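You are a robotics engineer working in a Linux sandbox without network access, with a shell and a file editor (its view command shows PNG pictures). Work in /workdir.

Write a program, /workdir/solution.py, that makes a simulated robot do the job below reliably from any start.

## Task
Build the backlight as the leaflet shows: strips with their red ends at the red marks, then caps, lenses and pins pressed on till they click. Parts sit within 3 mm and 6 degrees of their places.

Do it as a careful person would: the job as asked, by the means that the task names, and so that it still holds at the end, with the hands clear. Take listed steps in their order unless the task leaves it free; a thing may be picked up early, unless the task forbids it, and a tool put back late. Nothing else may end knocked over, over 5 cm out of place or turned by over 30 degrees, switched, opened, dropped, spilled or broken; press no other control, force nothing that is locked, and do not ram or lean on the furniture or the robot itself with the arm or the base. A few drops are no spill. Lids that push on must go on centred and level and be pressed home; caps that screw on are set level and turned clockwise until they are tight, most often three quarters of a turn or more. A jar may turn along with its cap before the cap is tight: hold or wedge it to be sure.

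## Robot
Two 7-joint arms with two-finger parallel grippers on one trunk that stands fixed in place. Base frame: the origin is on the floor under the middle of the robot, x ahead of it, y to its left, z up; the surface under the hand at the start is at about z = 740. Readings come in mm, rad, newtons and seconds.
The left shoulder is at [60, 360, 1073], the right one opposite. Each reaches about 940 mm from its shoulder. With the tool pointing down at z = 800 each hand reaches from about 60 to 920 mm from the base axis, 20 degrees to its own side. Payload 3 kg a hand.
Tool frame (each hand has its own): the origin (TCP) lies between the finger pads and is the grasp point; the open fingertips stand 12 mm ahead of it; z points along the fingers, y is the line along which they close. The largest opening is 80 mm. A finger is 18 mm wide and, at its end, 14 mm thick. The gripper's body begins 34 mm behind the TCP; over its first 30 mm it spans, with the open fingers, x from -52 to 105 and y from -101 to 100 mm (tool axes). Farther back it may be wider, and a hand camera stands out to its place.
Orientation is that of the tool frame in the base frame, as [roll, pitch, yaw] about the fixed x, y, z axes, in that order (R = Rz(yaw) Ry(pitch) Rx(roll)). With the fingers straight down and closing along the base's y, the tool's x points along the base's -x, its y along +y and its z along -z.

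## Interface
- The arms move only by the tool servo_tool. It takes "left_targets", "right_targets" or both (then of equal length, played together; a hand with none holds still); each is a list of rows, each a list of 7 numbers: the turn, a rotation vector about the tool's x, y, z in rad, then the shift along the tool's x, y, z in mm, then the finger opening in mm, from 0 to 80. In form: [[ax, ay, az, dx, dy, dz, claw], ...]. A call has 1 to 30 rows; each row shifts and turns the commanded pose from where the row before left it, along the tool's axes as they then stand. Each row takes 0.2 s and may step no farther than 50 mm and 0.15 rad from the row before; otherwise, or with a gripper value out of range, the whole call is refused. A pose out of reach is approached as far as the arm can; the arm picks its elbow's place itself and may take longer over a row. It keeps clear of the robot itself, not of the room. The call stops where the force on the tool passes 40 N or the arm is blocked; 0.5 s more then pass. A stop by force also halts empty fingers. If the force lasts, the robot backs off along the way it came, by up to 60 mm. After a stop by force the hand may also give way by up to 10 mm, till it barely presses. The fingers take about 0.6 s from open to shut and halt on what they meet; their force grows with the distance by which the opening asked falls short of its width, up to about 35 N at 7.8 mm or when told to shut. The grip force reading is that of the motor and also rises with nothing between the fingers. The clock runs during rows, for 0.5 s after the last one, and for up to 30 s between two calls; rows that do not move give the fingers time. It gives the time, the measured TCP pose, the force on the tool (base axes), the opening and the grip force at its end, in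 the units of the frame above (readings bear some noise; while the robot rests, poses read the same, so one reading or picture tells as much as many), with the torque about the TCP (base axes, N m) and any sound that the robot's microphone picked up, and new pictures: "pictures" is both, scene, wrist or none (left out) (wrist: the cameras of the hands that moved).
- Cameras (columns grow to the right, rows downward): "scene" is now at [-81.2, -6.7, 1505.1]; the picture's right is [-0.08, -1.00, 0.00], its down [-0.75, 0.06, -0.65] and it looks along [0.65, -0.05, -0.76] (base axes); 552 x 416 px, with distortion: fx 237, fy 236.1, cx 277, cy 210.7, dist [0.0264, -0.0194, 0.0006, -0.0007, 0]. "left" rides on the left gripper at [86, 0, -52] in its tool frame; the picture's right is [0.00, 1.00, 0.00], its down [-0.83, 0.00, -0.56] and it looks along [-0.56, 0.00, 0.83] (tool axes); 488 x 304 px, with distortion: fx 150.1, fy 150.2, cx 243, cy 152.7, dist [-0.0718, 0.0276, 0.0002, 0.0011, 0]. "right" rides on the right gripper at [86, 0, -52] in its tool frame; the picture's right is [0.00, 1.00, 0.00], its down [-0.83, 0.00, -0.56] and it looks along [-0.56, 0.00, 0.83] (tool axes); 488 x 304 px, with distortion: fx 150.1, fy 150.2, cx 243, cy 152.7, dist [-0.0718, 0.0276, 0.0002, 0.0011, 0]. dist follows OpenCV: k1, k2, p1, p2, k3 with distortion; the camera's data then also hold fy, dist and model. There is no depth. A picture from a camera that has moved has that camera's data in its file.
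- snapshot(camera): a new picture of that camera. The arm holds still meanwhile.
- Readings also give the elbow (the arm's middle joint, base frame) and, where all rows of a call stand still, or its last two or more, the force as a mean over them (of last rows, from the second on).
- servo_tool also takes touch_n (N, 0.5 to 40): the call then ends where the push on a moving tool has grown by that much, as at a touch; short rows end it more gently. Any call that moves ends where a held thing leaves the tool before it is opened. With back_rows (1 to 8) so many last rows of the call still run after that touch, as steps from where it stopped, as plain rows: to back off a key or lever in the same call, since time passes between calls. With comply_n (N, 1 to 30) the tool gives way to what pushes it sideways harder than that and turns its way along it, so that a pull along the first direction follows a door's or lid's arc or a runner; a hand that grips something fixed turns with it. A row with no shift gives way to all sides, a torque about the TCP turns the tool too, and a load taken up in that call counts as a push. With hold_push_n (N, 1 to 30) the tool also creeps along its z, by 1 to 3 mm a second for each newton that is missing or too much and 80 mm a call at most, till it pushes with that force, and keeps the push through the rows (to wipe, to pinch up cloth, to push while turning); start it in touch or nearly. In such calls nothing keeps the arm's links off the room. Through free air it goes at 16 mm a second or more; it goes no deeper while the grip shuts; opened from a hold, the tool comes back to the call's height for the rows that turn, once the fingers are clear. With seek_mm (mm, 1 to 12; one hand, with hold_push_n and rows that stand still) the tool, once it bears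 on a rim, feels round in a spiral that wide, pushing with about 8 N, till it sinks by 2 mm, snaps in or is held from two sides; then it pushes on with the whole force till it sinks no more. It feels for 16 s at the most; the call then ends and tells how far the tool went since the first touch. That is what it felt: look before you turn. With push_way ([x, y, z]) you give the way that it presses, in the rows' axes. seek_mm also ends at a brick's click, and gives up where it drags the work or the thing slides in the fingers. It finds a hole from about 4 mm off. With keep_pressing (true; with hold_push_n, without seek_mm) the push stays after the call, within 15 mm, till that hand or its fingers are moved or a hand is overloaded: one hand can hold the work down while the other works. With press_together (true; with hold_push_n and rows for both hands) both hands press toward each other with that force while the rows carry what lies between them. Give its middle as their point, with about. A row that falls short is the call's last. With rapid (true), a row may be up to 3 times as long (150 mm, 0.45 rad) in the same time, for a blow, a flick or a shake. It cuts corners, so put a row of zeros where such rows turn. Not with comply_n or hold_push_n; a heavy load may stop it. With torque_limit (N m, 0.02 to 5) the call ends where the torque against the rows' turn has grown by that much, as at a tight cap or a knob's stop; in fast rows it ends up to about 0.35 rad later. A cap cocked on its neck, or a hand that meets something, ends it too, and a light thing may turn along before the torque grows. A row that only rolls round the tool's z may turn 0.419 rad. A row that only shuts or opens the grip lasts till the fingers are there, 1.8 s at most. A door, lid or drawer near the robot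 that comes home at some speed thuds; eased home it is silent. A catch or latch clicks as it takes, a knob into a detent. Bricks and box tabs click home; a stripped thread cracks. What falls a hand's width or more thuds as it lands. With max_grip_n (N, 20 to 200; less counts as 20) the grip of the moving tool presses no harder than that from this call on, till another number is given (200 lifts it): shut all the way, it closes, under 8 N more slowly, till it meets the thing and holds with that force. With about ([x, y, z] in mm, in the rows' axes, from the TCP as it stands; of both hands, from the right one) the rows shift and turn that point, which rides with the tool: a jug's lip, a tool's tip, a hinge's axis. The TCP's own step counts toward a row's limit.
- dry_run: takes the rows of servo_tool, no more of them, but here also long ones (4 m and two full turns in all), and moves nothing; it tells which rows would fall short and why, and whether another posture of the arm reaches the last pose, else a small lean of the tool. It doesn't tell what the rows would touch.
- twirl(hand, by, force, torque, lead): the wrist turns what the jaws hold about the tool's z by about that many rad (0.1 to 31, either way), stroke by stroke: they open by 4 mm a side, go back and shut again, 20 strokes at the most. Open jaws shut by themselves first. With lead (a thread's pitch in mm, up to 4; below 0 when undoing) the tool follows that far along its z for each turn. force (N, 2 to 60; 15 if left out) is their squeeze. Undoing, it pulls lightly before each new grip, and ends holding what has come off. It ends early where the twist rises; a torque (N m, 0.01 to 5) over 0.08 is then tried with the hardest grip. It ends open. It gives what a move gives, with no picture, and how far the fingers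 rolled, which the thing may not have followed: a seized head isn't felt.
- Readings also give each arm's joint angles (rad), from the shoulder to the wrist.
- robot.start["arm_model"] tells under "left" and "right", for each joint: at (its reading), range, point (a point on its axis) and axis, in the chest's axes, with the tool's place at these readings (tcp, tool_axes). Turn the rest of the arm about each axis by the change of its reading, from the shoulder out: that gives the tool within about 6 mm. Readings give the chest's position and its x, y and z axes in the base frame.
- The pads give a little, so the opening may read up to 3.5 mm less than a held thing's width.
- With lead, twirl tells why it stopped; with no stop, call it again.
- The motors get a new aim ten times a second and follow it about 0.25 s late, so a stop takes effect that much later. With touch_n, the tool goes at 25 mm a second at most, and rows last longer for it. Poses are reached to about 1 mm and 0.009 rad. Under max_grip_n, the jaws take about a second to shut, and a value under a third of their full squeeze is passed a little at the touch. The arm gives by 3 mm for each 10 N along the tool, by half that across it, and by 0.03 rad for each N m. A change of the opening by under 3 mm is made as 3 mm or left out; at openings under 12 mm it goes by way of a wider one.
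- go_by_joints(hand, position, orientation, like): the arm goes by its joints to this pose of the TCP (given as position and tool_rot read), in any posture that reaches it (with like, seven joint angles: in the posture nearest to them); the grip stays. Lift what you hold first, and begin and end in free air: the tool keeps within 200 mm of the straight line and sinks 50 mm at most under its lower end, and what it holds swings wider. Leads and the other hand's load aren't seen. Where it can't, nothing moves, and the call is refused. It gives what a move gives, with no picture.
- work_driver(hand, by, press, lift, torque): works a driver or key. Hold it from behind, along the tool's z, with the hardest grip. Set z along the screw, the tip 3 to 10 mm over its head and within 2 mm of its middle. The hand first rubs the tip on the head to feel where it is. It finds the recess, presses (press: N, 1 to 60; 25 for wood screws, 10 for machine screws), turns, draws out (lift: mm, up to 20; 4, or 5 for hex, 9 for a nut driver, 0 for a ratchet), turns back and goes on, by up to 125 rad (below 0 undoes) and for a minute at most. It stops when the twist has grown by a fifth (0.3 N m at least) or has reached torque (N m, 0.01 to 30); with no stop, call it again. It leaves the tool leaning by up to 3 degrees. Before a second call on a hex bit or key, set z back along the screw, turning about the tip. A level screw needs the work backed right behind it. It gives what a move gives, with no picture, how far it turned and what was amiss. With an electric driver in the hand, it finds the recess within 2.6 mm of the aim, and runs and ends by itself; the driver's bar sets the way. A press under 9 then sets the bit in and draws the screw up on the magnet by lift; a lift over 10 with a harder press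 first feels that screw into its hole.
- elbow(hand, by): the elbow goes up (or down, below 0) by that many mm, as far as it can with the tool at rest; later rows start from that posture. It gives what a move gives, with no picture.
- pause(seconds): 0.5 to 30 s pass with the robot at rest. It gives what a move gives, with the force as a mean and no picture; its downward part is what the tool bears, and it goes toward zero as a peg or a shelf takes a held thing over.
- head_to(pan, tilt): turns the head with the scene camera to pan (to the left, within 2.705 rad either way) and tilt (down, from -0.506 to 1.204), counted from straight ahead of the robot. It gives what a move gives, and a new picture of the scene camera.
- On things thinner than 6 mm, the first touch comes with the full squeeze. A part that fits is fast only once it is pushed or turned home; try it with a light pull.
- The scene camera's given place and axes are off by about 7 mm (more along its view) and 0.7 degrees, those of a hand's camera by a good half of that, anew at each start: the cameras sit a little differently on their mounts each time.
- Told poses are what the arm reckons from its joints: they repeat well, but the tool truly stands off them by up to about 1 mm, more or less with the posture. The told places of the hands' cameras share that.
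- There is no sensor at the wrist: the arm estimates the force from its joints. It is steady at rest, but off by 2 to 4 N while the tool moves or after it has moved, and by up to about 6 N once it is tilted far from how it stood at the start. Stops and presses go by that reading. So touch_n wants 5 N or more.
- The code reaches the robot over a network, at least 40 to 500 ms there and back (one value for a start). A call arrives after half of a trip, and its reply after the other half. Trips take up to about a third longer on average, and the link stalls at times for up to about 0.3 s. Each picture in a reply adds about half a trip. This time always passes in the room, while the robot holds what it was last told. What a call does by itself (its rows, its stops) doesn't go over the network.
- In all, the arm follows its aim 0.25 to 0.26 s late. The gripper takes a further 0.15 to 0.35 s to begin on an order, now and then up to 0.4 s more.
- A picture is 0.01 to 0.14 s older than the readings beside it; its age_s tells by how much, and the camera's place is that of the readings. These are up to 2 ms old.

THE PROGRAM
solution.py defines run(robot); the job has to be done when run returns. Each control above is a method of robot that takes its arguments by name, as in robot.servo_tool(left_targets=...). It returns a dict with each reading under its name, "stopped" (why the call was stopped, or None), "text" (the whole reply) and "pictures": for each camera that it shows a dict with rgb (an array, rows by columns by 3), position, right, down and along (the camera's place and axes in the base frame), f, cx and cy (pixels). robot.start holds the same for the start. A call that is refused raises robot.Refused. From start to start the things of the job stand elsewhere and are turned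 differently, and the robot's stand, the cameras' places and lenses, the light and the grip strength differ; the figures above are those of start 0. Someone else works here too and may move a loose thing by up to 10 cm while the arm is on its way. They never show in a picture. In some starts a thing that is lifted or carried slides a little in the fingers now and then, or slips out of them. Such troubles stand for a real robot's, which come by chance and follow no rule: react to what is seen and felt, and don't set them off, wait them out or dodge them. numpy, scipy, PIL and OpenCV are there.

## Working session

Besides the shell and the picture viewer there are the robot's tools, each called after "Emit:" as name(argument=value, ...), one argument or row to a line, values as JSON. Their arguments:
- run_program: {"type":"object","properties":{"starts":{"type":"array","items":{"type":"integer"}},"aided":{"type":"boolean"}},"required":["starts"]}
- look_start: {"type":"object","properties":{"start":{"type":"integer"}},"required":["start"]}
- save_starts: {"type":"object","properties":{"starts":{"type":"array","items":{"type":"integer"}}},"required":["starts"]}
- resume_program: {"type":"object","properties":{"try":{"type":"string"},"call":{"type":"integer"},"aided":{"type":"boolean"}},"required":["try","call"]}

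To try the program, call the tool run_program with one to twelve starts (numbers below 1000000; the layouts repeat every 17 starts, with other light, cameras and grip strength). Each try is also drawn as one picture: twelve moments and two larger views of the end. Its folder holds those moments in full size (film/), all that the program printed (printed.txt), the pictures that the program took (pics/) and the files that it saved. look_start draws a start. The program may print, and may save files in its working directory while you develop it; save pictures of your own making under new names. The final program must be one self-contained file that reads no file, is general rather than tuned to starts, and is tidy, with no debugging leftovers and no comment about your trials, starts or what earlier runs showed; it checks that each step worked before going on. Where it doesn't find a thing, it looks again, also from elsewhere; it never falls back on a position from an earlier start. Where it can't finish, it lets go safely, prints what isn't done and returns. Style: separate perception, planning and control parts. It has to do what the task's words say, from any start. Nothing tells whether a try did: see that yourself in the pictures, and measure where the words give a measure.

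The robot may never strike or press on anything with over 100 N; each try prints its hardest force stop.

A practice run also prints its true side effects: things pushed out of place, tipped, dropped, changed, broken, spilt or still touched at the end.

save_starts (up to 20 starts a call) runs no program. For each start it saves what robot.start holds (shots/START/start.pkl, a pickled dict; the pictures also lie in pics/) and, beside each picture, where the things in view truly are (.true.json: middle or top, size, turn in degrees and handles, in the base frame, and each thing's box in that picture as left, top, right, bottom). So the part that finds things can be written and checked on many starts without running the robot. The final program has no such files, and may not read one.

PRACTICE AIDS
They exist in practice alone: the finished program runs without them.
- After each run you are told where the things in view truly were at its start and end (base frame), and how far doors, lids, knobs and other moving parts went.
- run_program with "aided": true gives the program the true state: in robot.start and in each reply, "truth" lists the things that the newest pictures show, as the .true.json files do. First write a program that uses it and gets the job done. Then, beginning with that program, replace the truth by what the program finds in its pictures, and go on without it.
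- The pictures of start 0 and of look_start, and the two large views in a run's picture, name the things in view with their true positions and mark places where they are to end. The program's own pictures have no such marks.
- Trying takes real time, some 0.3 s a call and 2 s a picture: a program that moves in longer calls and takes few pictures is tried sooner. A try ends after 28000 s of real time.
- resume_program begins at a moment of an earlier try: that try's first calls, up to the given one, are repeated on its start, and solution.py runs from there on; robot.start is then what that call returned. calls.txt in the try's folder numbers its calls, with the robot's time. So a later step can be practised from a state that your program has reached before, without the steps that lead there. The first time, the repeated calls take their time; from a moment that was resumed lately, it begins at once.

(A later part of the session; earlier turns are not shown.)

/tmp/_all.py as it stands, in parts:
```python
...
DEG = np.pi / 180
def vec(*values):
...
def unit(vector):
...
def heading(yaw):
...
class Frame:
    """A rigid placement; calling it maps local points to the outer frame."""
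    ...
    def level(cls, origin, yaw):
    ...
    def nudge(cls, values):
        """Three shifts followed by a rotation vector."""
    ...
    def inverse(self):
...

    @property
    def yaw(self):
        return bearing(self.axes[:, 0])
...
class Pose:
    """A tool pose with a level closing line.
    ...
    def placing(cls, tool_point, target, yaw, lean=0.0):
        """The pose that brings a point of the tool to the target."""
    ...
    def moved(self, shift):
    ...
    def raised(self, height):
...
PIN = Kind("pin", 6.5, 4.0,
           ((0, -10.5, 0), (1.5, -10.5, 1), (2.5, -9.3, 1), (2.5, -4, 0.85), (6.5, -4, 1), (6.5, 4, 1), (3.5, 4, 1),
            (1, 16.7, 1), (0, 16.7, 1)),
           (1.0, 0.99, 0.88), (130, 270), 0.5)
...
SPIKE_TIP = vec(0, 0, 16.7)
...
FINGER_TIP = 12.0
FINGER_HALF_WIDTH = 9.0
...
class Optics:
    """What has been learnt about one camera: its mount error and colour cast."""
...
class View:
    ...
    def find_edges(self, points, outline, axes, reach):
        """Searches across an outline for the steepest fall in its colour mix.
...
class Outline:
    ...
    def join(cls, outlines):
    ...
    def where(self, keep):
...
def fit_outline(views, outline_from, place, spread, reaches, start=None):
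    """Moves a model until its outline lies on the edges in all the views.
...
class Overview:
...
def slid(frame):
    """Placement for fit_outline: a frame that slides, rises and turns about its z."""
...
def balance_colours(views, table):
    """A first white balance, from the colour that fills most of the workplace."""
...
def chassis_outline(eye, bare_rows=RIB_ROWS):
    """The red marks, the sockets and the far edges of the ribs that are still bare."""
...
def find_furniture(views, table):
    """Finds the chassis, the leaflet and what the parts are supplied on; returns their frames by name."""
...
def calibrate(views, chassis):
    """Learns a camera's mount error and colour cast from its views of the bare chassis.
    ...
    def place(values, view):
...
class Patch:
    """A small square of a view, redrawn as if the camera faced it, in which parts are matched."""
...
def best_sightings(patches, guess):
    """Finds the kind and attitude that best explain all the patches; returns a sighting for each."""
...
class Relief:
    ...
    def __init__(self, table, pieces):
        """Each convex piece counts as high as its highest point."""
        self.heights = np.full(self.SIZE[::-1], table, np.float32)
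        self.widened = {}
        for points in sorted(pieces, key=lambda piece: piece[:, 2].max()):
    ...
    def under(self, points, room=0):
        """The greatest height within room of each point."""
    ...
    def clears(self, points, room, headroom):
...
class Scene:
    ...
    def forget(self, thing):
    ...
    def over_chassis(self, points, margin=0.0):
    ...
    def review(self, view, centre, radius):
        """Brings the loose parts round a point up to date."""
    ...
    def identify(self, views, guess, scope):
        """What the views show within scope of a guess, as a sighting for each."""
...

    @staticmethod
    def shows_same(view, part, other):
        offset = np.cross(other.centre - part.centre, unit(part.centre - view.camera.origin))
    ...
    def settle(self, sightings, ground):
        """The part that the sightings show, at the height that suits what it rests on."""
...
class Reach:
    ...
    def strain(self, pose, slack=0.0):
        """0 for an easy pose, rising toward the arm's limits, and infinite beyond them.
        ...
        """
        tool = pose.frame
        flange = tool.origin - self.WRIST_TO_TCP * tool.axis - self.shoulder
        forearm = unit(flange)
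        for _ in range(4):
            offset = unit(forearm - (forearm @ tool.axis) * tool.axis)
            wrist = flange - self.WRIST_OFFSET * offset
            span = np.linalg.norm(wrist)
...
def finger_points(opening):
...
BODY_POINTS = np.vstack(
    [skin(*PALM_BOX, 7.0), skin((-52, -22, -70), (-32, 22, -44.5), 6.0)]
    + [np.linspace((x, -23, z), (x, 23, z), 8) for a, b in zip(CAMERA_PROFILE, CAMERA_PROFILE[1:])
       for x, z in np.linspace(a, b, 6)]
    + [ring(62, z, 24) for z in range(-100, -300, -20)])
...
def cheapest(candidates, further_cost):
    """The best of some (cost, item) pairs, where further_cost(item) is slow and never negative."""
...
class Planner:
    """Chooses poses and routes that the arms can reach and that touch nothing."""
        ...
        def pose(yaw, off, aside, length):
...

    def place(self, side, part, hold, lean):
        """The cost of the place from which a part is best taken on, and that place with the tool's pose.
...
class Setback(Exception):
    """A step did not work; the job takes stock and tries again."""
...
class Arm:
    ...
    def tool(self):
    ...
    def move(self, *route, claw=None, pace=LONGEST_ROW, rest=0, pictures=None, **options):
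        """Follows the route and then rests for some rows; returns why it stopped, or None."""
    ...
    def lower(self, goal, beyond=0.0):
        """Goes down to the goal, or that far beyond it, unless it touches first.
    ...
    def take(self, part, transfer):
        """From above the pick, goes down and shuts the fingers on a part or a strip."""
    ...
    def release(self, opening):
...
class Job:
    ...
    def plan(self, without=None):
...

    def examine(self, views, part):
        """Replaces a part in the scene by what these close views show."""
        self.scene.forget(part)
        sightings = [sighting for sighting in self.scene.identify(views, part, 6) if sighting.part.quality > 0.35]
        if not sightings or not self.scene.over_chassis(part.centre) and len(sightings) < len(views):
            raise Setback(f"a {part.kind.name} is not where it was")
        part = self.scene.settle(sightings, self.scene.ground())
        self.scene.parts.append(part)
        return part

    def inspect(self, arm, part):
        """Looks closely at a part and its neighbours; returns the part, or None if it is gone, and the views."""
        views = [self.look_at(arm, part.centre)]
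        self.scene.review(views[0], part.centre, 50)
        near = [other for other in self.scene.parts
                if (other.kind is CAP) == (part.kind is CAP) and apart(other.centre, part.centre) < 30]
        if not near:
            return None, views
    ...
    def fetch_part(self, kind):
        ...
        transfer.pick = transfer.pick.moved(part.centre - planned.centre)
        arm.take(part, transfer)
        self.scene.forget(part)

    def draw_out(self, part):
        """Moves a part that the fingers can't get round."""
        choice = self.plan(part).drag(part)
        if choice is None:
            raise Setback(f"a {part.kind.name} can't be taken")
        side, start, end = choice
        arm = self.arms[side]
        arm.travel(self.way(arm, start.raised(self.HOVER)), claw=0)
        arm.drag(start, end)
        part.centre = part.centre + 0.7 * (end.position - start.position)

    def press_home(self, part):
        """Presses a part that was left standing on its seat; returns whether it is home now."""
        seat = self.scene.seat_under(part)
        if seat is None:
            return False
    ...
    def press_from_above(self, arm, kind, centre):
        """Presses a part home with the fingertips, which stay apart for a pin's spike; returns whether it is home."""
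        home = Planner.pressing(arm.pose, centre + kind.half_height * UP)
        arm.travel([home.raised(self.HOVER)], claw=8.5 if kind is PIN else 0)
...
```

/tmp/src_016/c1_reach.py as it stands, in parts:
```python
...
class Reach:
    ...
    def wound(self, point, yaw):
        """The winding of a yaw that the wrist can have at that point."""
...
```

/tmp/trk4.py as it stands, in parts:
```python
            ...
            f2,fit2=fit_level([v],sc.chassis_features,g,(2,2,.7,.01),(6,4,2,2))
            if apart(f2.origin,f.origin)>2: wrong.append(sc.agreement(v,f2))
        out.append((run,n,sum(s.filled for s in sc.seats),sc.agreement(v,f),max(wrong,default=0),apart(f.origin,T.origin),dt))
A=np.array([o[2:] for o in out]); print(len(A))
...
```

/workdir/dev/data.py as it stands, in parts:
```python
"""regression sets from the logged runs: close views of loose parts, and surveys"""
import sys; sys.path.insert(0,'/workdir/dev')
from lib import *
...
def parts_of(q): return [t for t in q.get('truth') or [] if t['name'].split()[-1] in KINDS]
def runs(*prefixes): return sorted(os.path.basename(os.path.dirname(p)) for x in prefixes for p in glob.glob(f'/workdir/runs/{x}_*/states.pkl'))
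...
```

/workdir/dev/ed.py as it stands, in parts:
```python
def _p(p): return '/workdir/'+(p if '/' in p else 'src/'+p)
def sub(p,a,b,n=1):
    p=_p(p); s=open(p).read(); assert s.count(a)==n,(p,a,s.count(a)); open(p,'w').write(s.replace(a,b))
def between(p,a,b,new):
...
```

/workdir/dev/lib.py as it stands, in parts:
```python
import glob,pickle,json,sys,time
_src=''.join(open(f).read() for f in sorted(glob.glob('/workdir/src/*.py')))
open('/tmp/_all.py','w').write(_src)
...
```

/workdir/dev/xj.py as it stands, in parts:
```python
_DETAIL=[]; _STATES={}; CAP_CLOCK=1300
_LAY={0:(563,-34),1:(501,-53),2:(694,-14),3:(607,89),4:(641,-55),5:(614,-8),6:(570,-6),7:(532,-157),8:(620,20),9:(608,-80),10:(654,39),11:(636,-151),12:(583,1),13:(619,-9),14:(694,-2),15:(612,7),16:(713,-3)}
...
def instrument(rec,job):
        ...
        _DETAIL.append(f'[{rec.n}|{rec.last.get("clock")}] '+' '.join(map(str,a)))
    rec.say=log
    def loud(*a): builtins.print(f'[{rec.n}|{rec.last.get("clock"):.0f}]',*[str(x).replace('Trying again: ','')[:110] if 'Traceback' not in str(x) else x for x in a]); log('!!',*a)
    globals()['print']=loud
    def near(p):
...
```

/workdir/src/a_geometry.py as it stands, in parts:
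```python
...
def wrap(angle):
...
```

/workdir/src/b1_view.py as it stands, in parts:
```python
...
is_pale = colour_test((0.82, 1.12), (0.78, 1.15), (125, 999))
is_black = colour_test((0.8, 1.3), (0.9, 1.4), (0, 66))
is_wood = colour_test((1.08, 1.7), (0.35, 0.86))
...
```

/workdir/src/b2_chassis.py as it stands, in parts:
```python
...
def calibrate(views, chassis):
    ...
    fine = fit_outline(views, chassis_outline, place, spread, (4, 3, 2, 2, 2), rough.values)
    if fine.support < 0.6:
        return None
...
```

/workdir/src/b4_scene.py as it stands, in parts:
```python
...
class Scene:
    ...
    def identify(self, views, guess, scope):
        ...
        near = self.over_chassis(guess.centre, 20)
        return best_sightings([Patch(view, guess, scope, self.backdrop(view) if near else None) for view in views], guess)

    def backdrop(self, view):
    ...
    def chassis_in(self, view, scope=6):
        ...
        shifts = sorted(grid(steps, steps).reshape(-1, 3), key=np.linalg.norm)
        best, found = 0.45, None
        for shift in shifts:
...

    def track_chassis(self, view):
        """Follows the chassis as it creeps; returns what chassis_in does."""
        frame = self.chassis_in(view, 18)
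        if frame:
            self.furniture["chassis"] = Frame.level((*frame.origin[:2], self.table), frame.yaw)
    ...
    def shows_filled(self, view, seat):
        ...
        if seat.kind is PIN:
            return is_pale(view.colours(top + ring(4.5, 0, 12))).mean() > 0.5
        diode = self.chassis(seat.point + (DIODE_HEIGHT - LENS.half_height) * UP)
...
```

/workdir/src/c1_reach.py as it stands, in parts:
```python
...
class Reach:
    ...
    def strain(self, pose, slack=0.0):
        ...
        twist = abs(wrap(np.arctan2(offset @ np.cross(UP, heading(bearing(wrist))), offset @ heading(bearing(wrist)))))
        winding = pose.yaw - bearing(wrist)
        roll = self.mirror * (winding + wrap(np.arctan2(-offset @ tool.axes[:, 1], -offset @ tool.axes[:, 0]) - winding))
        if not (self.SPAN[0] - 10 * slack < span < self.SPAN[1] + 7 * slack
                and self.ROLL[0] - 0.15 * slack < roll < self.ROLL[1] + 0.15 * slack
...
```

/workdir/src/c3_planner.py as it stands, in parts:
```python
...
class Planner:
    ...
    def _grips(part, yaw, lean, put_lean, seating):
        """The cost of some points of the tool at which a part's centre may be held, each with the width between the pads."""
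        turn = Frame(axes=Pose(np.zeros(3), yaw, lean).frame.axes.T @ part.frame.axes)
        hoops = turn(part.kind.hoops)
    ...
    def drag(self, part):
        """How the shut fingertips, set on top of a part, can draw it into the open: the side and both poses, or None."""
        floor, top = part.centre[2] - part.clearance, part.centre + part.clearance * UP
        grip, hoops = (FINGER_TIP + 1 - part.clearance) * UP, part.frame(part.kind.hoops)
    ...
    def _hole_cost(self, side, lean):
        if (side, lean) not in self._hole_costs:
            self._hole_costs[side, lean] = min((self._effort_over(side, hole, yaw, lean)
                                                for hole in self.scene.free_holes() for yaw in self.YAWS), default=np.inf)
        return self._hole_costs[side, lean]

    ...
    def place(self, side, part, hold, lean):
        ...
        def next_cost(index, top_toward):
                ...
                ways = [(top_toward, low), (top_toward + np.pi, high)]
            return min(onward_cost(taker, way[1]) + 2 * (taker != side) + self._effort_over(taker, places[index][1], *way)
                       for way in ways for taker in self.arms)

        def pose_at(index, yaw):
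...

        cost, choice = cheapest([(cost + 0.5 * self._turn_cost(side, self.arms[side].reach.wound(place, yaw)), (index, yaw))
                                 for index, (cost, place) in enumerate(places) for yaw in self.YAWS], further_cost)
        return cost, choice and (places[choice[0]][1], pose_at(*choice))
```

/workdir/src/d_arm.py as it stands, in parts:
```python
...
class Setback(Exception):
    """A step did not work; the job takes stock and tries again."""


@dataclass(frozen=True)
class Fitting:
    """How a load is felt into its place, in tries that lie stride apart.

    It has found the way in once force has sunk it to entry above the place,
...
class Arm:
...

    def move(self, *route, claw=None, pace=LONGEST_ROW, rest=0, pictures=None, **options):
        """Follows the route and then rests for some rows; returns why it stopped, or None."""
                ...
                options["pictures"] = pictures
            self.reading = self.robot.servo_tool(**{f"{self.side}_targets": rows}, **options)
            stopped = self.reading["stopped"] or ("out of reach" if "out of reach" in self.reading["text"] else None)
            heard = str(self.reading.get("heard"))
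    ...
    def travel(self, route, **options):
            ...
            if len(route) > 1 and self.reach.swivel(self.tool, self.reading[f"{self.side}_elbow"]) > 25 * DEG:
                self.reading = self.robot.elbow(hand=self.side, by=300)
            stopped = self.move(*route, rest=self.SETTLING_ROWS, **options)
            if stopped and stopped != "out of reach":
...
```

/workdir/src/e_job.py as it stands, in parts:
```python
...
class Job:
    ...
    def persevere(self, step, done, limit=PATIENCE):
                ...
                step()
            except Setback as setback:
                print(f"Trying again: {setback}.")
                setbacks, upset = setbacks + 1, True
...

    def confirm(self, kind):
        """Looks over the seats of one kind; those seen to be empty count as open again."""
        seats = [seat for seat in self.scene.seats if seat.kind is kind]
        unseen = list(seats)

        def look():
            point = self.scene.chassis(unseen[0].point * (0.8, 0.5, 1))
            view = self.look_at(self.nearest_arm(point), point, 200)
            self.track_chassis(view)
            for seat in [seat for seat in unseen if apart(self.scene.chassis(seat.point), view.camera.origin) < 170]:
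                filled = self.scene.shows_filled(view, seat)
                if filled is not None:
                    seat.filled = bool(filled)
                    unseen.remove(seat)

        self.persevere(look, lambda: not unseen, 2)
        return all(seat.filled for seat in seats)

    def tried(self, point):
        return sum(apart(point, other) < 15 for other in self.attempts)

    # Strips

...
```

```bash
cd /workdir; cat /tmp/o1.txt; sed -i 's/wrong.append(sc.agreement(v,f2))/wrong.append((sc.agreement(v,f2),fit2.support,apart(f2.origin,f.origin)))/; s/max(wrong,default=0),apart(f.origin,T.origin),dt))/*max(wrong,default=(0,0,0)),fit.support,fit.count,op))/; s/for k,name in enumerate((.agree.,.wrong.,.err.,.time.),1): print/for k,name in enumerate(("agree","wrong","wsupport","wdist","support","count"),1): len(B) and print/' /tmp/trk4.py; sed -i 's/\[:8\]/[:16]/' /tmp/trk4.py;  python3 /tmp/trk4.py 015 016 017
```

```text
447
filled 0 3 162
    agree [0.29 0.36 0.53 0.76 0.86 0.88 0.89]
    wrong [0.   0.06 0.09 0.19 0.31 0.47 0.74]
    wsupport [0.   0.1  0.17 0.45 0.66 0.73 0.93]
    wdist [ 0.    3.81  4.96 10.06 21.75 27.53 32.05]
    support [0.43 0.48 0.65 0.86 0.93 0.96 0.97]
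    count [ 21.    36.    52.2  131.   309.8  370.56 411.  ]
filled 3 9 132
    agree [0.47 0.54 0.58 0.72 0.89 0.91 0.93]
    wrong [0.   0.04 0.08 0.15 0.27 0.35 0.4 ]
    wsupport [0.07 0.09 0.12 0.24 0.52 0.61 0.65]
    wdist [ 2.05  2.51  5.04 13.7  22.61 28.65 30.14]
    support [0.59 0.62 0.67 0.81 0.94 0.96 0.97]
    count [ 61.    70.86 100.2  153.   478.3  542.02 566.  ]
filled 9 18 118
    agree [0.53 0.58 0.66 0.75 0.85 0.91 0.93]
    wrong [0.04 0.05 0.1  0.15 0.24 0.29 0.34]
    wsupport [0.1  0.12 0.15 0.35 0.51 0.55 0.58]
    wdist [ 2.06  3.58  4.49 10.28 22.22 28.5  30.23]
    support [0.6  0.63 0.68 0.78 0.89 0.96 0.97]
    count [143.   170.36 187.7  229.5  377.2  495.54 530.  ]
filled 18 21 35
    agree [0.57 0.58 0.63 0.73 0.8  0.82 0.83]
    wrong [0.12 0.12 0.16 0.24 0.29 0.3  0.3 ]
    wsupport [0.15 0.15 0.21 0.31 0.56 0.59 0.61]
    wdist [ 2.93  3.    3.82 10.95 22.86 25.23 26.23]
    support [0.61 0.62 0.67 0.76 0.84 0.85 0.88]
    count [226.  253.2 279.4 311.  461.6 486.  486. ]
('016_start26', 114, 1) [ 0.29  0.24  0.43  4.35  0.43 32.   11.3 ]
('017_start40', 43, 1) [ 0.33  0.19  0.17  7.84  0.65 83.   18.8 ]
('015_start26', 30, 0) [ 0.35  0.31  0.41 10.65  0.43 32.   18.9 ]
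('015_start24', 102, 2) [ 0.36  0.06  0.11 13.45  0.66 21.   11.  ]
('017_start41', 34, 0) [ 0.36  0.14  0.15 16.09  0.53 40.   18.9 ]
('017_start48', 38, 0) [ 0.36  0.26  0.37  6.78  0.49 38.   18.9 ]
('016_start24', 31, 0) [ 0.38  0.12  0.38  4.75  0.44 40.   11.9 ]
('017_start43', 30, 0) [ 0.4   0.42  0.49 14.07  0.51 45.   18.7 ]
('015_start31', 32, 0) [ 0.41  0.39  0.39 10.77  0.51 38.   18.7 ]
('015_start24', 34, 0) [ 0.43  0.25  0.28  8.06  0.47 36.   18.9 ]
('015_start24', 48, 0) [ 0.43  0.23  0.25  7.22  0.51 39.   18.9 ]
('017_start41', 44, 1) [ 0.44  0.09  0.48 23.13  0.73 95.   18.9 ]
('015_start18', 185, 6) [ 0.47  0.09  0.45 14.53  0.62 80.   11.2 ]
('017_start48', 49, 1) [ 0.49  0.15  0.43 10.15  0.65 83.   18.9 ]
('015_start18', 71, 2) [ 0.49  0.48  0.53  4.51  0.62 36.   10.8 ]
('017_start47', 67, 3) [  0.49   0.2    0.35  18.74   0.71 104.    10.8 ]

('015_start23', 46, 1) [ 0.5   0.74  0.93 21.37  0.87 46.   10.9 ]
('015_start18', 42, 1) [ 0.76  0.67  0.85 18.21  0.96 52.   10.9 ]
('015_start26', 66, 1) [ 0.83  0.6   0.82 18.19  0.95 77.   10.5 ]
('015_start18', 71, 2) [ 0.49  0.48  0.53  4.51  0.62 36.   10.8 ]
('015_start28', 31, 0) [  0.84   0.46   0.7    6.47   0.95 108.    18.7 ]
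('017_start43', 30, 0) [ 0.4   0.42  0.49 14.07  0.51 45.   18.7 ]
```

```bash
cd /workdir; cat > /tmp/e2.py <<'EOF'
import sys; sys.path.insert(0,'/workdir/dev')
from ed import *
sub('b4_scene.py','best, found = 0.45, None','best, found = 0.42, None')
sub('b4_scene.py','''    def track_chassis(self, view):
        """Follows the chassis as it creeps; returns what chassis_in does."""
        frame = self.chassis_in(view, 18)
''','''    def track_chassis(self, view, scope=6):
        """Follows the chassis as it creeps; returns what chassis_in does."""
        frame = self.chassis_in(view, scope)
''')
sub('e_job.py','''    def track_chassis(self, view):
        chassis = self.scene.track_chassis(view)
''','''    def track_chassis(self, view):
        """The chassis' frame, from a view that shows much of it."""
        chassis = self.scene.track_chassis(view, 18)
''')
# F
sub('b1_view.py','is_black = ','is_beige = colour_test((0.95, 1.15), (0.72, 0.94), (50, 999))\nis_black = ')
sub('b4_scene.py','return is_pale(view.colours(top + ring(4.5, 0, 12))).mean() > 0.5','return is_beige(view.colours(top + ring(4.5, 0, 12))).mean() > 0.5')
between('e_job.py','    def confirm(self, kind):','    def tried(self, point):','''    def confirm(self, kind):
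        """Looks over the seats of one kind; those that two views show to be empty count as open again."""
        seats = [seat for seat in self.scene.seats if seat.kind is kind]
        unseen, suspects = list(seats), []

        def look():
            again = unseen[0] in suspects
            point = self.scene.chassis(unseen[0].point * (1 if again else (0.8, 0.5, 1)))
            view = self.look_at(self.nearest_arm(point), point, 160 if again else 200)
            self.track_chassis(view)
            for seat in [seat for seat in unseen if apart(self.scene.chassis(seat.point), view.camera.origin) < 170]:
                filled = self.scene.shows_filled(view, seat)
                if filled or filled is not None and seat in suspects:
                    seat.filled = bool(filled)
                    unseen.remove(seat)
                elif filled is not None:
                    suspects.append(seat)

        self.persevere(look, lambda: not unseen, 3)
        return all(seat.filled for seat in seats)

''')
EOF
python3 /tmp/e2.py
cat > /tmp/pinf.py <<'EOF'
import sys; sys.path.insert(0,'/workdir/dev')
from data import *
rows=[]
for run in runs('012','013','014','015','016','017'):
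    try: L=rawlog(run); D=open(f'/workdir/runs/{run}/detail.txt').read()
    except Exception: continue
    for n in sorted({int(x) for x in re.findall(r'\[(\d+)\|[\d.]+\] +chassis',D)}):
        if n>=len(L) or not L[n][2]['pictures']: continue
        try: job=state(run,n)
        except Exception: continue
        sc=job.scene
        if sum(s.filled for s in sc.seats)<17: continue
        v=viewat(L,n,job)
        if v.camera.origin[2]<sc.table+150: continue
        f=sc.chassis_in(v,18)
        if not f: continue
        T=[t for t in parts_of(L[n][2]) if 'pin' in t['name']]
        for s in sc.seats[-2:]:
            top=f(s.point+4*UP)
            if apart(top,v.camera.origin)>170 or not v.sees(top+ring(12,0,6)).all(): continue
            c=v.colours(top+ring(4.5,0,12)); m=np.median(c,0)+2
            rows.append((any(apart(t['centre'],top)<3 for t in T),s.filled,is_beige(c).mean(),is_pale(c).mean(),m[0]/m[1],m[2]/m[1],m[1],run,n))
for r in sorted(rows): print(int(r[0]),int(r[1]),np.round(r[2:7],2),r[7:])
EOF
python3 /tmp/pinf.py
```

```text
0 0 [ 0.    0.    0.96  0.97 89.5 ] ('017_start39', 527)
0 0 [  0.     0.     0.96   0.99 105.44] ('017_start38', 336)
0 0 [ 0.    0.    0.97  0.99 94.96] ('017_start49', 503)
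0 0 [ 0.    0.    0.97  0.99 97.14] ('013_start21', 344)
0 0 [  0.     0.08   0.96   0.99 113.49] ('013_start23', 382)
0 0 [  0.     0.08   0.96   1.   121.68] ('017_start47', 344)
0 0 [  0.     0.08   0.96   0.98 113.05] ('017_start43', 624)
0 0 [  0.     0.08   0.97   0.99 107.79] ('017_start48', 434)
0 0 [  0.     0.17   0.97   1.01 116.58] ('017_start40', 356)
0 0 [  0.     0.17   0.98   0.99 116.25] ('013_start31', 361)
0 0 [  0.     0.25   0.96   0.98 116.06] ('017_start47', 343)
0 0 [  0.     0.25   0.97   0.98 116.87] ('013_start30', 306)
0 0 [  0.     0.33   0.94   0.95 106.66] ('017_start40', 355)
0 0 [  0.     0.33   0.95   1.01 109.55] ('017_start43', 624)
0 0 [  0.     0.33   0.97   0.99 121.32] ('017_start39', 528)
0 0 [  0.     0.42   0.94   1.   117.65] ('013_start18', 424)
0 0 [  0.     0.42   0.96   0.99 116.3 ] ('013_start23', 381)
0 0 [  0.     0.42   0.97   1.01 121.75] ('013_start19', 274)
0 0 [  0.     0.42   0.97   0.99 122.84] ('013_start31', 360)
0 0 [  0.     0.5    0.96   1.01 136.84] ('017_start38', 336)
0 0 [  0.     0.5    0.96   1.   126.47] ('017_start39', 527)
0 0 [  0.     0.5    0.97   0.98 124.44] ('013_start30', 306)
0 0 [  0.     0.58   0.96   1.   139.26] ('013_start21', 344)
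0 0 [  0.     0.58   0.97   0.98 127.13] ('017_start48', 435)
0 0 [  0.     0.67   0.96   1.01 141.92] ('017_start43', 625)
0 0 [  0.     0.67   0.96   0.99 146.63] ('017_start40', 355)
0 0 [  0.     0.67   0.97   1.   136.81] ('017_start45', 641)
0 0 [  0.     0.75   0.96   1.   156.09] ('017_start41', 281)
0 0 [  0.     0.75   0.97   1.   148.52] ('017_start43', 625)
0 0 [  0.     0.75   0.97   1.   137.05] ('017_start41', 282)
0 0 [  0.     0.75   0.97   0.99 150.13] ('013_start23', 381)
0 0 [  0.     0.75   0.98   1.   161.54] ('013_start19', 274)
0 0 [  0.     0.75   0.98   0.99 167.44] ('017_start48', 434)
0 0 [  0.     0.75   0.98   1.01 180.34] ('017_start40', 356)
0 0 [  0.     0.75   0.98   1.   181.23] ('013_start21', 348)
0 0 [  0.     0.75   0.98   1.   157.3 ] ('017_start47', 344)
0 0 [  0.     0.75   0.98   1.   182.49] ('017_start45', 641)
0 0 [  0.     0.75   0.98   0.99 192.42] ('017_start35', 345)
0 0 [  0.     0.75   0.99   1.   198.93] ('013_start18', 427)
0 0 [  0.     0.75   1.     1.01 180.84] ('013_start23', 382)
0 0 [  0.     0.83   0.96   0.99 170.75] ('013_start18', 427)
0 0 [  0.     0.83   0.96   0.99 131.09] ('017_start45', 643)
0 0 [  0.     0.83   0.98   0.99 142.75] ('017_start35', 345)
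0 0 [  0.     0.83   0.98   1.   206.42] ('013_start17', 256)
0 0 [  0.     0.83   0.98   0.99 196.03] ('013_start18', 424)
0 0 [  0.     0.83   0.98   1.01 178.67] ('013_start31', 360)
0 0 [  0.     0.83   0.98   1.   183.88] ('017_start35', 342)
0 0 [  0.     0.83   0.99   1.01 197.1 ] ('013_start31', 361)
0 0 [  0.     0.83   0.99   0.99 222.54] ('017_start41', 281)
0 0 [  0.     0.83   0.99   1.   237.47] ('017_start48', 435)
0 0 [  0.     0.83   1.     1.   199.39] ('013_start17', 257)
0 0 [  0.     0.92   0.99   0.99 190.43] ('013_start21', 348)
0 0 [  0.     1.     0.98   0.99 168.35] ('013_start17', 257)
0 0 [  0.08   0.     0.97   0.98 105.71] ('017_start47', 343)
0 0 [  0.08   0.25   0.97   0.99 102.82] ('017_start49', 503)
0 0 [ 0.08  0.33  0.97  0.96 89.95] ('017_start41', 282)
0 0 [  1.     0.5    1.05   0.87 125.1 ] ('017_start47', 484)
0 0 [  1.     0.58   1.03   0.88 136.53] ('017_start49', 646)
0 0 [  1.     0.92   1.03   0.86 155.37] ('017_start38', 640)
0 0 [  1.     0.92   1.04   0.88 169.34] ('013_start19', 356)
0 0 [  1.     1.     1.02   0.9  214.33] ('017_start35', 418)
0 0 [  1.     1.     1.03   0.9  214.41] ('017_start41', 340)
0 0 [  1.     1.     1.03   0.9  191.71] ('013_start30', 468)
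0 0 [  1.     1.     1.04   0.86 151.46] ('017_start40', 450)
0 0 [  1.     1.     1.05   0.86 171.58] ('017_start48', 495)
0 1 [  0.92   0.83   1.03   0.9  186.07] ('017_start48', 495)
0 1 [  1.     0.75   1.05   0.86 155.84] ('013_start19', 356)
0 1 [  1.     1.     1.03   0.88 186.21] ('017_start47', 484)
0 1 [  1.     1.     1.03   0.89 155.49] ('017_start49', 646)
0 1 [  1.     1.     1.03   0.87 186.68] ('017_start38', 640)
0 1 [  1.     1.     1.04   0.88 179.7 ] ('017_start40', 450)
0 1 [  1.     1.     1.04   0.89 201.34] ('017_start41', 340)
0 1 [  1.     1.     1.04   0.86 164.87] ('013_start30', 468)
0 1 [  1.     1.     1.04   0.86 185.19] ('017_start35', 418)
```

```bash
cd /workdir; cat > /tmp/e3.py <<'EOF'
import sys; sys.path.insert(0,'/workdir/dev')
from ed import *
# A
between('e_job.py','    def examine(self, views, part):','    def inspect(self, arm, part):','''    def examine(self, views, part):
        """Replaces a part in the scene by what these close views show."""
        self.scene.forget(part)
        ground = self.scene.ground()
        views = [view for view in views if view.overlooks(part, ground)] or views
        sightings = self.scene.identify(views, part, 6)
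        best = max(sighting.part.quality for sighting in sightings)
        sightings = [sighting for sighting in sightings if sighting.part.quality > max(0.35, best / 2)]
        if not sightings or len(sightings) < len(views) and best < 0.8 and not self.scene.over_chassis(part.centre):
            raise Setback(f"a {part.kind.name} is not where it was")
        part = self.scene.settle(sightings, ground)
        self.scene.parts.append(part)
        return part

''')
sub('b1_view.py','''    @property
    def rays(self):''','''    def overlooks(self, part, ground):
        """Whether the line of sight to a part is steep enough and passes over all that stands before it."""
        ray = unit(self.camera.origin - part.centre)
        return ray[2] > 0.3 and ground.clears(part.centre + np.arange(8, 60, 2)[:, None] * ray, 0, 1.5)

    @property
    def rays(self):''')
# B, tracking at inspections
sub('e_job.py','''        views = [self.look_at(arm, part.centre)]
        self.scene.review(views[0], part.centre, 50)
''','''        views = [self.look_at(arm, part.centre)]
        if self.scene.over_chassis(part.centre, 25):
            self.scene.track_chassis(views[0])
        self.scene.review(views[0], part.centre, 50)
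''')
# D, E
sub('e_job.py','''        arm.take(part, transfer)
        self.scene.forget(part)

''','''        arm.take(part, transfer)
        self.scene.forget(part)
        if self.scene.over_chassis(part.centre):
            self.lift_out(arm, self.scene.chassis_in(hover))
        self.attempts = [point for point in self.attempts if apart(point, part.centre) > 15]

    def lift_out(self, arm, chassis):
        """Lifts a part out of the chassis, which is light; puts it back if the chassis comes along."""
        part, transfer = arm.load.part, arm.load.transfer
        if part.kind is PIN and not self.scene.ground().clears(part.frame([SPIKE_TIP]), 1, 0):
            arm.move(arm.pose.moved(-4 * heading(part.yaw)), pace=4)
        now = self.scene.chassis_in(arm.look([arm.pose.raised(self.HOVER)]))
        if chassis and not (now and np.linalg.norm(now.origin - chassis.origin) < 5):
            arm.lower(transfer.pick)
            arm.release(transfer.opening)
            raise Setback(f"the chassis came along with a {part.kind.name}")

''')
# H
sub('b4_scene.py','''        self.heights = np.full(self.SIZE[::-1], table, np.float32)
''','''        self.table = table
        self.heights = np.full(self.SIZE[::-1], table, np.float32)
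''')
sub('c2_relief.py','''    tool = pose.frame
    if relief.clears(tool(BODY_POINTS), 7, 2.0) and (
            width is None or relief.clears(tool(finger_points(width + 2)), 0, 0.4)):
''','''    tool = pose.frame
    body = tool(BODY_POINTS)
    below = relief.under(body, 7)
    if (body[:, 2] - below >= np.where(below > relief.table + 1, 5, 2)).all() and (
            width is None or relief.clears(tool(finger_points(width + 2)), 0, 0.4)):
''')
# I
between('c3_planner.py','''    @staticmethod
    def pressing(pose, top):''','    def place(self, side, part, hold, lean):','''    def pressing(self, side, top):
        """A pose, turned like the arm's and as upright as may be, with the fingertips' lowest edge on a point."""
        def leaning(lean):
            edge = vec(np.clip(lean / (5 * DEG), -1, 1) * (FINGER_HALF_WIDTH - 1), 0, FINGER_TIP)
            return Pose.placing(edge, top, arm.pose.yaw, lean)

        arm = self.arms[side]
        return min((leaning(share * arm.pose.lean) for share in (1, 0.5, 0)),
                   key=lambda pose: arm.reach.strain(pose.raised(15)) + abs(pose.lean) / (5 * DEG))

''')
sub('e_job.py','home = Planner.pressing(arm.pose, centre + kind.half_height * UP)','home = self.plan().pressing(arm.side, centre + kind.half_height * UP)')
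EOF
python3 /tmp/e3.py
cat > /tmp/cal.py <<'EOF'
import sys; sys.path.insert(0,'/workdir/dev')
from data import *
import _all
fo=_all.fit_outline; last=[]
def spy(*a,**k):
    r=fo(*a,**k); last.append(r); return r
_all.fit_outline=spy
for run in runs('013','017'):
    L=rawlog(run); D=open(f'/workdir/runs/{run}/detail.txt').read()
    m=re.findall(r'\[(\d+)\|[\d.]+\] SURVEY ([\d.]+)',D); n,table=int(m[1][0]),float(m[1][1])
    if 'agree' in D[:D.index('ADVANCE')]: n=int(m[1][0]); print('(failed once)'); table=float(m[1][1])
    for _,_,q in L[:n+1]:
        for p in q['pictures'].values(): p['rgb']=cv2.imdecode(np.frombuffer(p['rgb'],np.uint8),1)
    O={h:Optics() for h in ('left','right')}; V=views(L[:n+1],O); V={k:v for k,v in V.items() if k[0]>0}
    by={h:[v for (i,s),v in V.items() if s==h][:9] for h in O}
    for h in O: balance_colours(by[h][:4],740)
    F=find_furniture(by['left'][:4]+by['right'][:4],740); out=[]
    for h in O:
        r=calibrate(by[h],Frame.level((*F['chassis'].origin[:2],table),F['chassis'].yaw)); out.append((round(last[-2].support,2),round(last[-1].support,2),last[-1].count,len(by[h])))
    print(run,out)
EOF
python3 /tmp/cal.py
```

```text
013_start17 [(np.float64(0.94), np.float64(0.76), 722, 9), (np.float64(0.96), np.float64(0.83), 930, 9)]
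013_start18 [(np.float64(0.97), np.float64(0.87), 798, 9), (np.float64(0.98), np.float64(0.84), 859, 9)]
013_start19 [(np.float64(0.89), np.float64(0.83), 817, 9), (np.float64(0.96), np.float64(0.81), 769, 9)]
013_start20 [(np.float64(0.89), np.float64(0.87), 1049, 9), (np.float64(0.93), np.float64(0.88), 889, 9)]
013_start21 [(np.float64(0.87), np.float64(0.84), 887, 9), (np.float64(0.93), np.float64(0.63), 695, 9)]
013_start22 [(np.float64(0.92), np.float64(0.85), 971, 9), (np.float64(0.97), np.float64(0.86), 859, 9)]
013_start23 [(np.float64(0.91), np.float64(0.94), 955, 9), (np.float64(0.95), np.float64(0.76), 813, 9)]
013_start24 [(np.float64(0.84), np.float64(0.78), 677, 9), (np.float64(0.88), np.float64(0.69), 772, 9)]
013_start26 [(np.float64(0.84), np.float64(0.72), 649, 9), (np.float64(0.95), np.float64(0.81), 957, 9)]
013_start28 [(np.float64(0.91), np.float64(0.78), 649, 9), (np.float64(0.95), np.float64(0.75), 858, 9)]
013_start30 [(np.float64(0.86), np.float64(0.78), 811, 9), (np.float64(0.94), np.float64(0.87), 864, 9)]
013_start31 [(np.float64(0.97), np.float64(0.85), 741, 9), (np.float64(0.89), np.float64(0.7), 632, 9)]
(failed once)
017_start35 [(np.float64(0.95), np.float64(0.98), 387, 8), (np.float64(0.48), np.float64(0.4), 410, 9)]
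017_start37 [(np.float64(0.91), np.float64(0.82), 960, 9), (np.float64(0.93), np.float64(0.78), 792, 9)]
017_start38 [(np.float64(0.93), np.float64(0.92), 955, 9), (np.float64(0.97), np.float64(0.8), 836, 9)]
017_start39 [(np.float64(0.97), np.float64(0.89), 1005, 9), (np.float64(0.96), np.float64(0.8), 815, 9)]
017_start40 [(np.float64(0.92), np.float64(0.91), 909, 9), (np.float64(0.97), np.float64(0.8), 826, 9)]
017_start41 [(np.float64(0.9), np.float64(0.85), 746, 9), (np.float64(0.95), np.float64(0.86), 974, 9)]
017_start43 [(np.float64(0.94), np.float64(0.89), 834, 9), (np.float64(0.97), np.float64(0.88), 1003, 9)]
017_start45 [(np.float64(0.92), np.float64(0.79), 677, 9), (np.float64(0.97), np.float64(0.82), 918, 9)]
017_start47 [(np.float64(0.91), np.float64(0.85), 928, 9), (np.float64(0.88), np.float64(0.68), 674, 9)]
017_start48 [(np.float64(0.95), np.float64(0.94), 827, 9), (np.float64(0.97), np.float64(0.87), 766, 9)]
017_start49 [(np.float64(0.92), np.float64(0.81), 896, 9), (np.float64(0.87), np.float64(0.67), 655, 9)]
017_start50 [(np.float64(0.94), np.float64(0.85), 860, 9), (np.float64(0.95), np.float64(0.9), 802, 9)]
```

```bash
cd /workdir; cat /tmp/chmove.py | head -20; python3 /tmp/chmove.py 017_start35 2>&1 | head -5; grep -m12 "" runs/017_start35/detail.txt | cut -c1-260; cat > /tmp/cal2.py <<'EOF'
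import sys; sys.path.insert(0,'/workdir/dev')
from data import *
import _all
for run in ('017_start35','013_start21','017_start49'):
    L=rawlog(run); D=open(f'/workdir/runs/{run}/detail.txt').read()
    m=re.findall(r'\[(\d+)\|[\d.]+\] SURVEY ([\d.]+)',D); n,table=int(m[1][0]),float(m[1][1])
    for _,_,q in L[:n+1]:
        for p in q['pictures'].values(): p['rgb']=cv2.imdecode(np.frombuffer(p['rgb'],np.uint8),1)
    O={h:Optics() for h in ('left','right')}; V=views(L[:n+1],O); V={k:v for k,v in V.items() if k[0]>0}
    by={h:[v for (i,s),v in V.items() if s==h][:9] for h in O}
    for h in O: balance_colours(by[h][:4],740)
    F=find_furniture(by['left'][:4]+by['right'][:4],740)
    ch=Frame.level((*F['chassis'].origin[:2],table),F['chassis'].yaw); vs=by['right']
    T=[t for t in L[0][2]['truth'] if 'chassis' in t['name']][0]; print(run,ch.origin,ch.yaw/DEG,T['centre'],T['yaw'])
    def place(values, view): return (view.camera @ Frame.nudge(values[4:]).inverse() @ view.told.inverse() @ slid(ch)(values))
    spread = (8, 8, 0.05, 0.03, 5, 5, 5, 0.01, 0.01, 0.01)
    rough = fit_outline(vs, rim_outline, place, spread, (14, 10, 6, 4, 3)); print(rough.values*(1,1,1,100,1,1,1,100,100,100),rough.support)
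    r2 = fit_outline(vs, rim_outline, place, spread, (22,18,14, 10, 6, 4, 3)); print(r2.values*(1,1,1,100,1,1,1,100,100,100),r2.support)
    fine = fit_outline(vs, chassis_outline, place, spread, (4, 3, 2, 2, 2), r2.values); print(fine.values*(1,1,1,100,1,1,1,100,100,100),fine.support)
    for v in vs:
        f=place(fine.values,v); o=chassis_outline(f.inverse()(v.camera.origin))
        if len(o.points):
            vis,found,_,off=v.find_edges(f(o.points),o,f.axes,2); print('   ',v.camera.origin.round(),vis.sum(),found.sum(),(found&(abs(off)<.7)).sum(),np.median(abs(off[found])).round(2) if found.any() else '')
EOF
python3 /tmp/cal2.py
```

```text
import sys; sys.path.insert(0,'/workdir/dev')
from lib import *
import os
for run in sorted(glob.glob('/workdir/runs/'+sys.argv[1]+'*')):
    run=os.path.basename(run); L=rawlog(run); last=None; print(run)
    for i,(n,k,q) in enumerate(L):
        ch=[(*t['centre'][:2],t['yaw']) for t in q.get('truth') or [] if 'chassis' in t['name']]
        if ch:
            c=np.array(ch[0])
            if last is not None and (np.linalg.norm(c[:2]-last[:2])>3.5 or abs(wrap((c[2]-last[2])*DEG))>2.5*DEG):
                side='left' if 'left_targets' in k else 'right'
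                print('   ',i,side,last,'->',c,'from',L[i-1][2].get(side+'_position'),'to',q.get(side+'_position'),'op',L[i-1][2].get(side+'_opening'),q.get(side+'_opening'),q.get('heard'))
            last=c
017_start35
[10|28.3] SURVEY 740.0 {'cha': (495, -48, 11), 'lea': (888, -24, 4), 'hol': (701, 219, -35), 'boa': (669, -400, -1), 'rac': (671, -271, 0)} strips 3 {'cap': 6, 'lens': 9, 'pin': 2}
[12|55.3]   lower right (440,120,752.0 y52 l0) over 0.5 xy [-0.6 -0.9] yaw -0.14 F [-0.9 -0.4 -0.2] touch 
[18|70.4] !! Trying again: the right camera's views of the chassis don't agree.
[30|103.2] SURVEY 740.5 {'cha': (495, -48, 11), 'lea': (884, -24, 6), 'hol': (699, 223, -34), 'boa': (671, -398, -1), 'rac': (665, -269, 0)} strips 3 {'cap': 6, 'lens': 9, 'pin': 2}
[40|149.6] SURVEY 740.5 {'cha': (495, -50, 11), 'lea': (884, -24, 6), 'hol': (696, 220, -35), 'boa': (670, -408, -1), 'rac': (669, -272, 0)} strips 3 {'cap': 7, 'lens': 9, 'pin': 2}
[42|174.4]   lower right (440,120,752.5 y52 l0) over -0.2 xy [ 0.2 -0.1] yaw -0.03 F [-0.1 -0.9  0.7] touch 
[56|212.4] SURVEY 740.3 {'cha': (500, -52, 11), 'lea': (888, -28, 6), 'hol': (698, 216, -34), 'boa': (676, -400, -1), 'rac': (672, -272, 0)} strips 3 {'cap': 6, 'lens': 9, 'pin': 2}
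[56|212.4] ADVANCE None
[59|254.9]   lower right (673,-221,768.1 y0 l0) over 0.1 xy [0.5 0.5] yaw -0.03 F [-1.   0.  -0.2]  
[60|256.4]   grip 18.7 [0.5 0.  7.6] seating
[61|259.5]   chassis (array([500.4, -52.5, 740.5]), 11.23)
[61|259.5]   in hand (array([-0.4,  0.1, -2.4]), array([ 0.4, -1.8,  0.1]))
017_start35 [495.09 -47.9  740.5 ] 11.295671452912307 [501.0, -53.0, 750.0] 11.0
[-2.42  0.85 -0.    0.25  2.32  5.52 -2.3   0.87 -0.71 -1.47] 0.4843517138599106
[ 4.64 -5.15 -0.01 -0.3  -1.    3.03  7.34 -0.15  0.52 -0.1 ] 0.9711538461538461
[ 4.53 -5.14 -0.01 -0.15 -1.06  3.29  7.39 -0.1   0.54 -0.12] 0.8718718718718719
    [ 689. -420. 1020.] 6 3 3 0.17
    [ 659. -120. 1020.] 45 35 22 0.54
    [ 420. -120. 1019.] 141 136 124 0.22
    [ 430. -420. 1019.] 127 127 121 0.21
    [ 484.  -63. 1012.] 156 149 126 0.25
    [428. -62. 912.] 150 147 131 0.21
    [ 389. -110.  879.] 119 118 110 0.25
    [535. -40. 913.] 102 92 75 0.3
    [438. -61. 912.] 153 153 139 0.19
013_start21 [637.66 -57.91 740.8 ] -96.51098697446737 [641.0, -55.0, 750.0] -96.0
[-3.56  2.68 -0.03  1.55 -0.14  3.04  1.25 -0.57  0.87  0.5 ] 0.9283667621776505
[-3.57  2.68 -0.03  1.55 -0.13  3.03  1.26 -0.57  0.86  0.5 ] 0.9283667621776505
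[-3.92  2.28 -0.03  1.2   0.03  3.33  1.86 -0.45  0.8   0.7 ] 0.6329690346083788
    [ 689. -420. 1020.] 64 54 31 0.58
    [ 659. -120. 1020.] 139 112 64 0.63
    [ 419. -120. 1020.] 61 55 48 0.24
    [ 430. -420. 1020.] 102 98 78 0.37
    [ 621.  -64. 1016.] 146 125 88 0.48
    [646.  11. 917.] 164 136 115 0.39
    [586.  -2. 884.] 154 141 114 0.45
    [634. -99. 916.] 116 83 51 0.55
    [646.   0. 916.] 152 114 85 0.4
017_start49 [610.76   2.64 740.5 ] -91.31310252927332 [612.0, 7.0, 750.0] -91.0
[-4.51  0.5  -0.02  0.69  2.57  0.42  1.79 -0.34  0.67  0.31] 0.8703976435935199
[-4.51  0.5  -0.02  0.68  2.57  0.42  1.79 -0.34  0.67  0.31] 0.8689248895434463
[-4.51  0.43 -0.02  0.36  2.67  0.75  2.46 -0.23  0.62  0.54] 0.6718106995884774
    [ 689. -420. 1020.] 13 11 9 0.35
    [ 659. -120. 1020.] 138 117 61 0.65
    [ 419. -120. 1019.] 77 77 70 0.32
    [ 429. -420. 1019.] 81 76 60 0.17
    [ 597.  -11. 1014.] 124 110 72 0.41
    [611.  73. 914.] 165 152 127 0.31
    [570.  27. 881.] 105 104 80 0.41
    [609. -37. 915.] 117 89 66 0.33
    [611.  63. 913.] 152 125 88 0.41
```

```bash
cd /workdir; cat > /tmp/e4.py <<'EOF'
import sys; sys.path.insert(0,'/workdir/dev')
from ed import *
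sub('b2_chassis.py','(14, 10, 6, 4, 3))','(22, 18, 14, 10, 6, 4, 3))')
sub('b2_chassis.py','    if fine.support < 0.6:','    if rough.support < 0.7 or fine.support < 0.5:')
EOF
python3 /tmp/e4.py; sed -i 's/round(last\[-2\].support,2),round(last\[-1\].support,2),last\[-1\].count,len(by\[h\])/round(float(last[-2].support),2),round(float(last[-1].support),2)/; s/print(run,out)/print(run[-2:],out,end=" ")/' /tmp/cal.py; python3 /tmp/cal.py; echo; awk 'length>120{print FILENAME": "FNR": "length}' src/*.py
```

```text
17 [(0.94, 0.76), (0.96, 0.83)] 18 [(0.97, 0.87), (0.98, 0.85)] 19 [(0.89, 0.83), (0.96, 0.81)] 20 [(0.89, 0.87), (0.93, 0.87)] 21 [(0.87, 0.84), (0.93, 0.63)] 22 [(0.92, 0.85), (0.97, 0.86)] 23 [(0.91, 0.94), (0.95, 0.77)] 24 [(0.84, 0.78), (0.88, 0.69)] 26 [(0.84, 0.71), (0.95, 0.81)] 28 [(0.9, 0.78), (0.95, 0.75)] 30 [(0.86, 0.78), (0.94, 0.87)] 31 [(0.97, 0.85), (0.89, 0.7)] (failed once)
35 [(0.95, 0.98), (0.97, 0.87)] 37 [(0.91, 0.82), (0.93, 0.78)] 38 [(0.93, 0.92), (0.97, 0.8)] 39 [(0.97, 0.89), (0.96, 0.79)] 40 [(0.92, 0.91), (0.97, 0.8)] 41 [(0.9, 0.85), (0.95, 0.87)] 43 [(0.94, 0.89), (0.97, 0.88)] 45 [(0.92, 0.79), (0.97, 0.82)] 47 [(0.92, 0.85), (0.87, 0.68)] 48 [(0.95, 0.94), (0.97, 0.87)] 49 [(0.92, 0.81), (0.87, 0.67)] 50 [(0.94, 0.85), (0.95, 0.9)] 
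src/b4_scene.py: 196: 122
src/c1_reach.py: 57: 121
src/c3_planner.py: 225: 125
src/c3_planner.py: 275: 121
src/c3_planner.py: 302: 122
src/c3_planner.py: 358: 122
src/c3_planner.py: 373: 124
```

```bash
cd /workdir; cat > /tmp/e5.py <<'EOF'
import sys; sys.path.insert(0,'/workdir/dev')
from ed import *
sub('b4_scene.py','''        return best_sightings([Patch(view, guess, scope, self.backdrop(view) if near else None) for view in views], guess)
''','''        patches = [Patch(view, guess, scope, self.backdrop(view) if near else None) for view in views]
        return best_sightings(patches, guess)
''')
sub('c1_reach.py','''        winding = pose.yaw - bearing(wrist)
        roll = self.mirror * (winding + wrap(np.arctan2(-offset @ tool.axes[:, 1], -offset @ tool.axes[:, 0]) - winding))
''','''        winding = pose.yaw - bearing(wrist)
        roll = self.mirror * (winding + wrap(bearing(-offset @ tool.axes) - winding))
''')
sub('c3_planner.py','''        """The cost of some points of the tool at which a part's centre may be held, each with the width between the pads."""
''','''        """The cost of some points of the tool at which a part's centre may be held, each with the width gripped."""
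''')
sub('c3_planner.py','''        """How the shut fingertips, set on top of a part, can draw it into the open: the side and both poses, or None."""
''','''        """How shut fingertips, set on top of a part, can draw it into the open: the side and both poses, or None."""
''')
sub('c3_planner.py','''            self._hole_costs[side, lean] = min((self._effort_over(side, hole, yaw, lean)
                                                for hole in self.scene.free_holes() for yaw in self.YAWS), default=np.inf)
''','''            efforts = [self._effort_over(side, hole, yaw, lean)
                       for hole in self.scene.free_holes() for yaw in self.YAWS]
            self._hole_costs[side, lean] = min(efforts, default=np.inf)
''')
sub('c3_planner.py','''            return min(onward_cost(taker, way[1]) + 2 * (taker != side) + self._effort_over(taker, places[index][1], *way)
                       for way in ways for taker in self.arms)
''','''            return min(onward_cost(taker, way[1]) + self._effort_over(taker, places[index][1], *way)
                       + 2 * (taker != side) for way in ways for taker in self.arms)
''')
sub('c3_planner.py','''        cost, choice = cheapest([(cost + 0.5 * self._turn_cost(side, self.arms[side].reach.wound(place, yaw)), (index, yaw))
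                                 for index, (cost, place) in enumerate(places) for yaw in self.YAWS], further_cost)
''','''        candidates = [(cost + 0.5 * self._turn_cost(side, self.arms[side].reach.wound(place, yaw)), (index, yaw))
                      for index, (cost, place) in enumerate(places) for yaw in self.YAWS]
        cost, choice = cheapest(candidates, further_cost)
''')
# refusals
sub('d_arm.py','''    def move(self, *route, claw=None,''','''    def _order(self, control, **arguments):
        try:
            self.reading = control(**arguments)
        except self.robot.Refused as refusal:
            self._start_afresh()
            raise Setback(f"an order to the {self.side} arm was refused: {refusal}") from refusal

    def move(self, *route, claw=None,''')
sub('d_arm.py','''            self.reading = self.robot.servo_tool(**{f"{self.side}_targets": rows}, **options)
''','''            self._order(self.robot.servo_tool, **{f"{self.side}_targets": rows}, **options)
''')
sub('d_arm.py','''                self.reading = self.robot.elbow(hand=self.side, by=300)
''','''                self._order(self.robot.elbow, hand=self.side, by=300)
''')
sub('d_arm.py','''    """A step did not work; the job takes stock and tries again."""

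''','''    """A step did not work; the job takes stock and tries again."""


# A picture that can't be made sense of counts as a setback, too.
TROUBLES = (Setback, ValueError, cv2.error)

''')
sub('e_job.py','''            except Setback as setback:
                print(f"Trying again: {setback}.")''','''            except TROUBLES as setback:
                print(f"Trying again: {setback}.")''')
sub('e_job.py','''                except Setback as setback:
                    print(f"While clearing up''','''                except TROUBLES as setback:
                    print(f"While clearing up''')
sub('dev/xj.py','CAP_CLOCK=1300','CAP_CLOCK=2400')
sub('dev/xj.py','''    rec.say=log
''','''    rec.say=log
    globals()['TROUBLES']=(Setback,)
''')
EOF
python3 /tmp/e5.py; awk 'length>120{print FILENAME": "FNR": "length}' src/*.py; grep -n "is_pale\|\.loose(" src/*.py | head; python3 - <<'EOF'
import ast,glob,re,collections
src=''.join(open(f).read() for f in sorted(glob.glob('/workdir/src/*.py')))
t=ast.parse(src)
names=collections.Counter(re.findall(r'[A-Za-z_]\w*',re.sub(r'""".*?"""|#[^\n]*','',src,flags=re.S)))
print([n for n,c in names.items() if c==1 and any(isinstance(x,(ast.FunctionDef,ast.ClassDef)) and x.name==n or isinstance(x,ast.Name) and isinstance(x.ctx,ast.Store) and x.id==n or isinstance(x,ast.Attribute) and isinstance(x.ctx,ast.Store) and x.attr==n or isinstance(x,ast.alias) and (x.asname or x.name)==n or isinstance(x,ast.arg) and x.arg==n for x in ast.walk(t))])
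EOF
dev/mk.sh dev/xj.py
```

```text
src/b1_view.py:32:is_pale = colour_test((0.82, 1.12), (0.78, 1.15), (125, 999))
src/b4_scene.py:152:        for kind, test, screens in ((CAP, is_blue, leaflet), (LENS, is_pale, leaflet + pale)):
['__call__', '__matmul__', '__str__']
built
```

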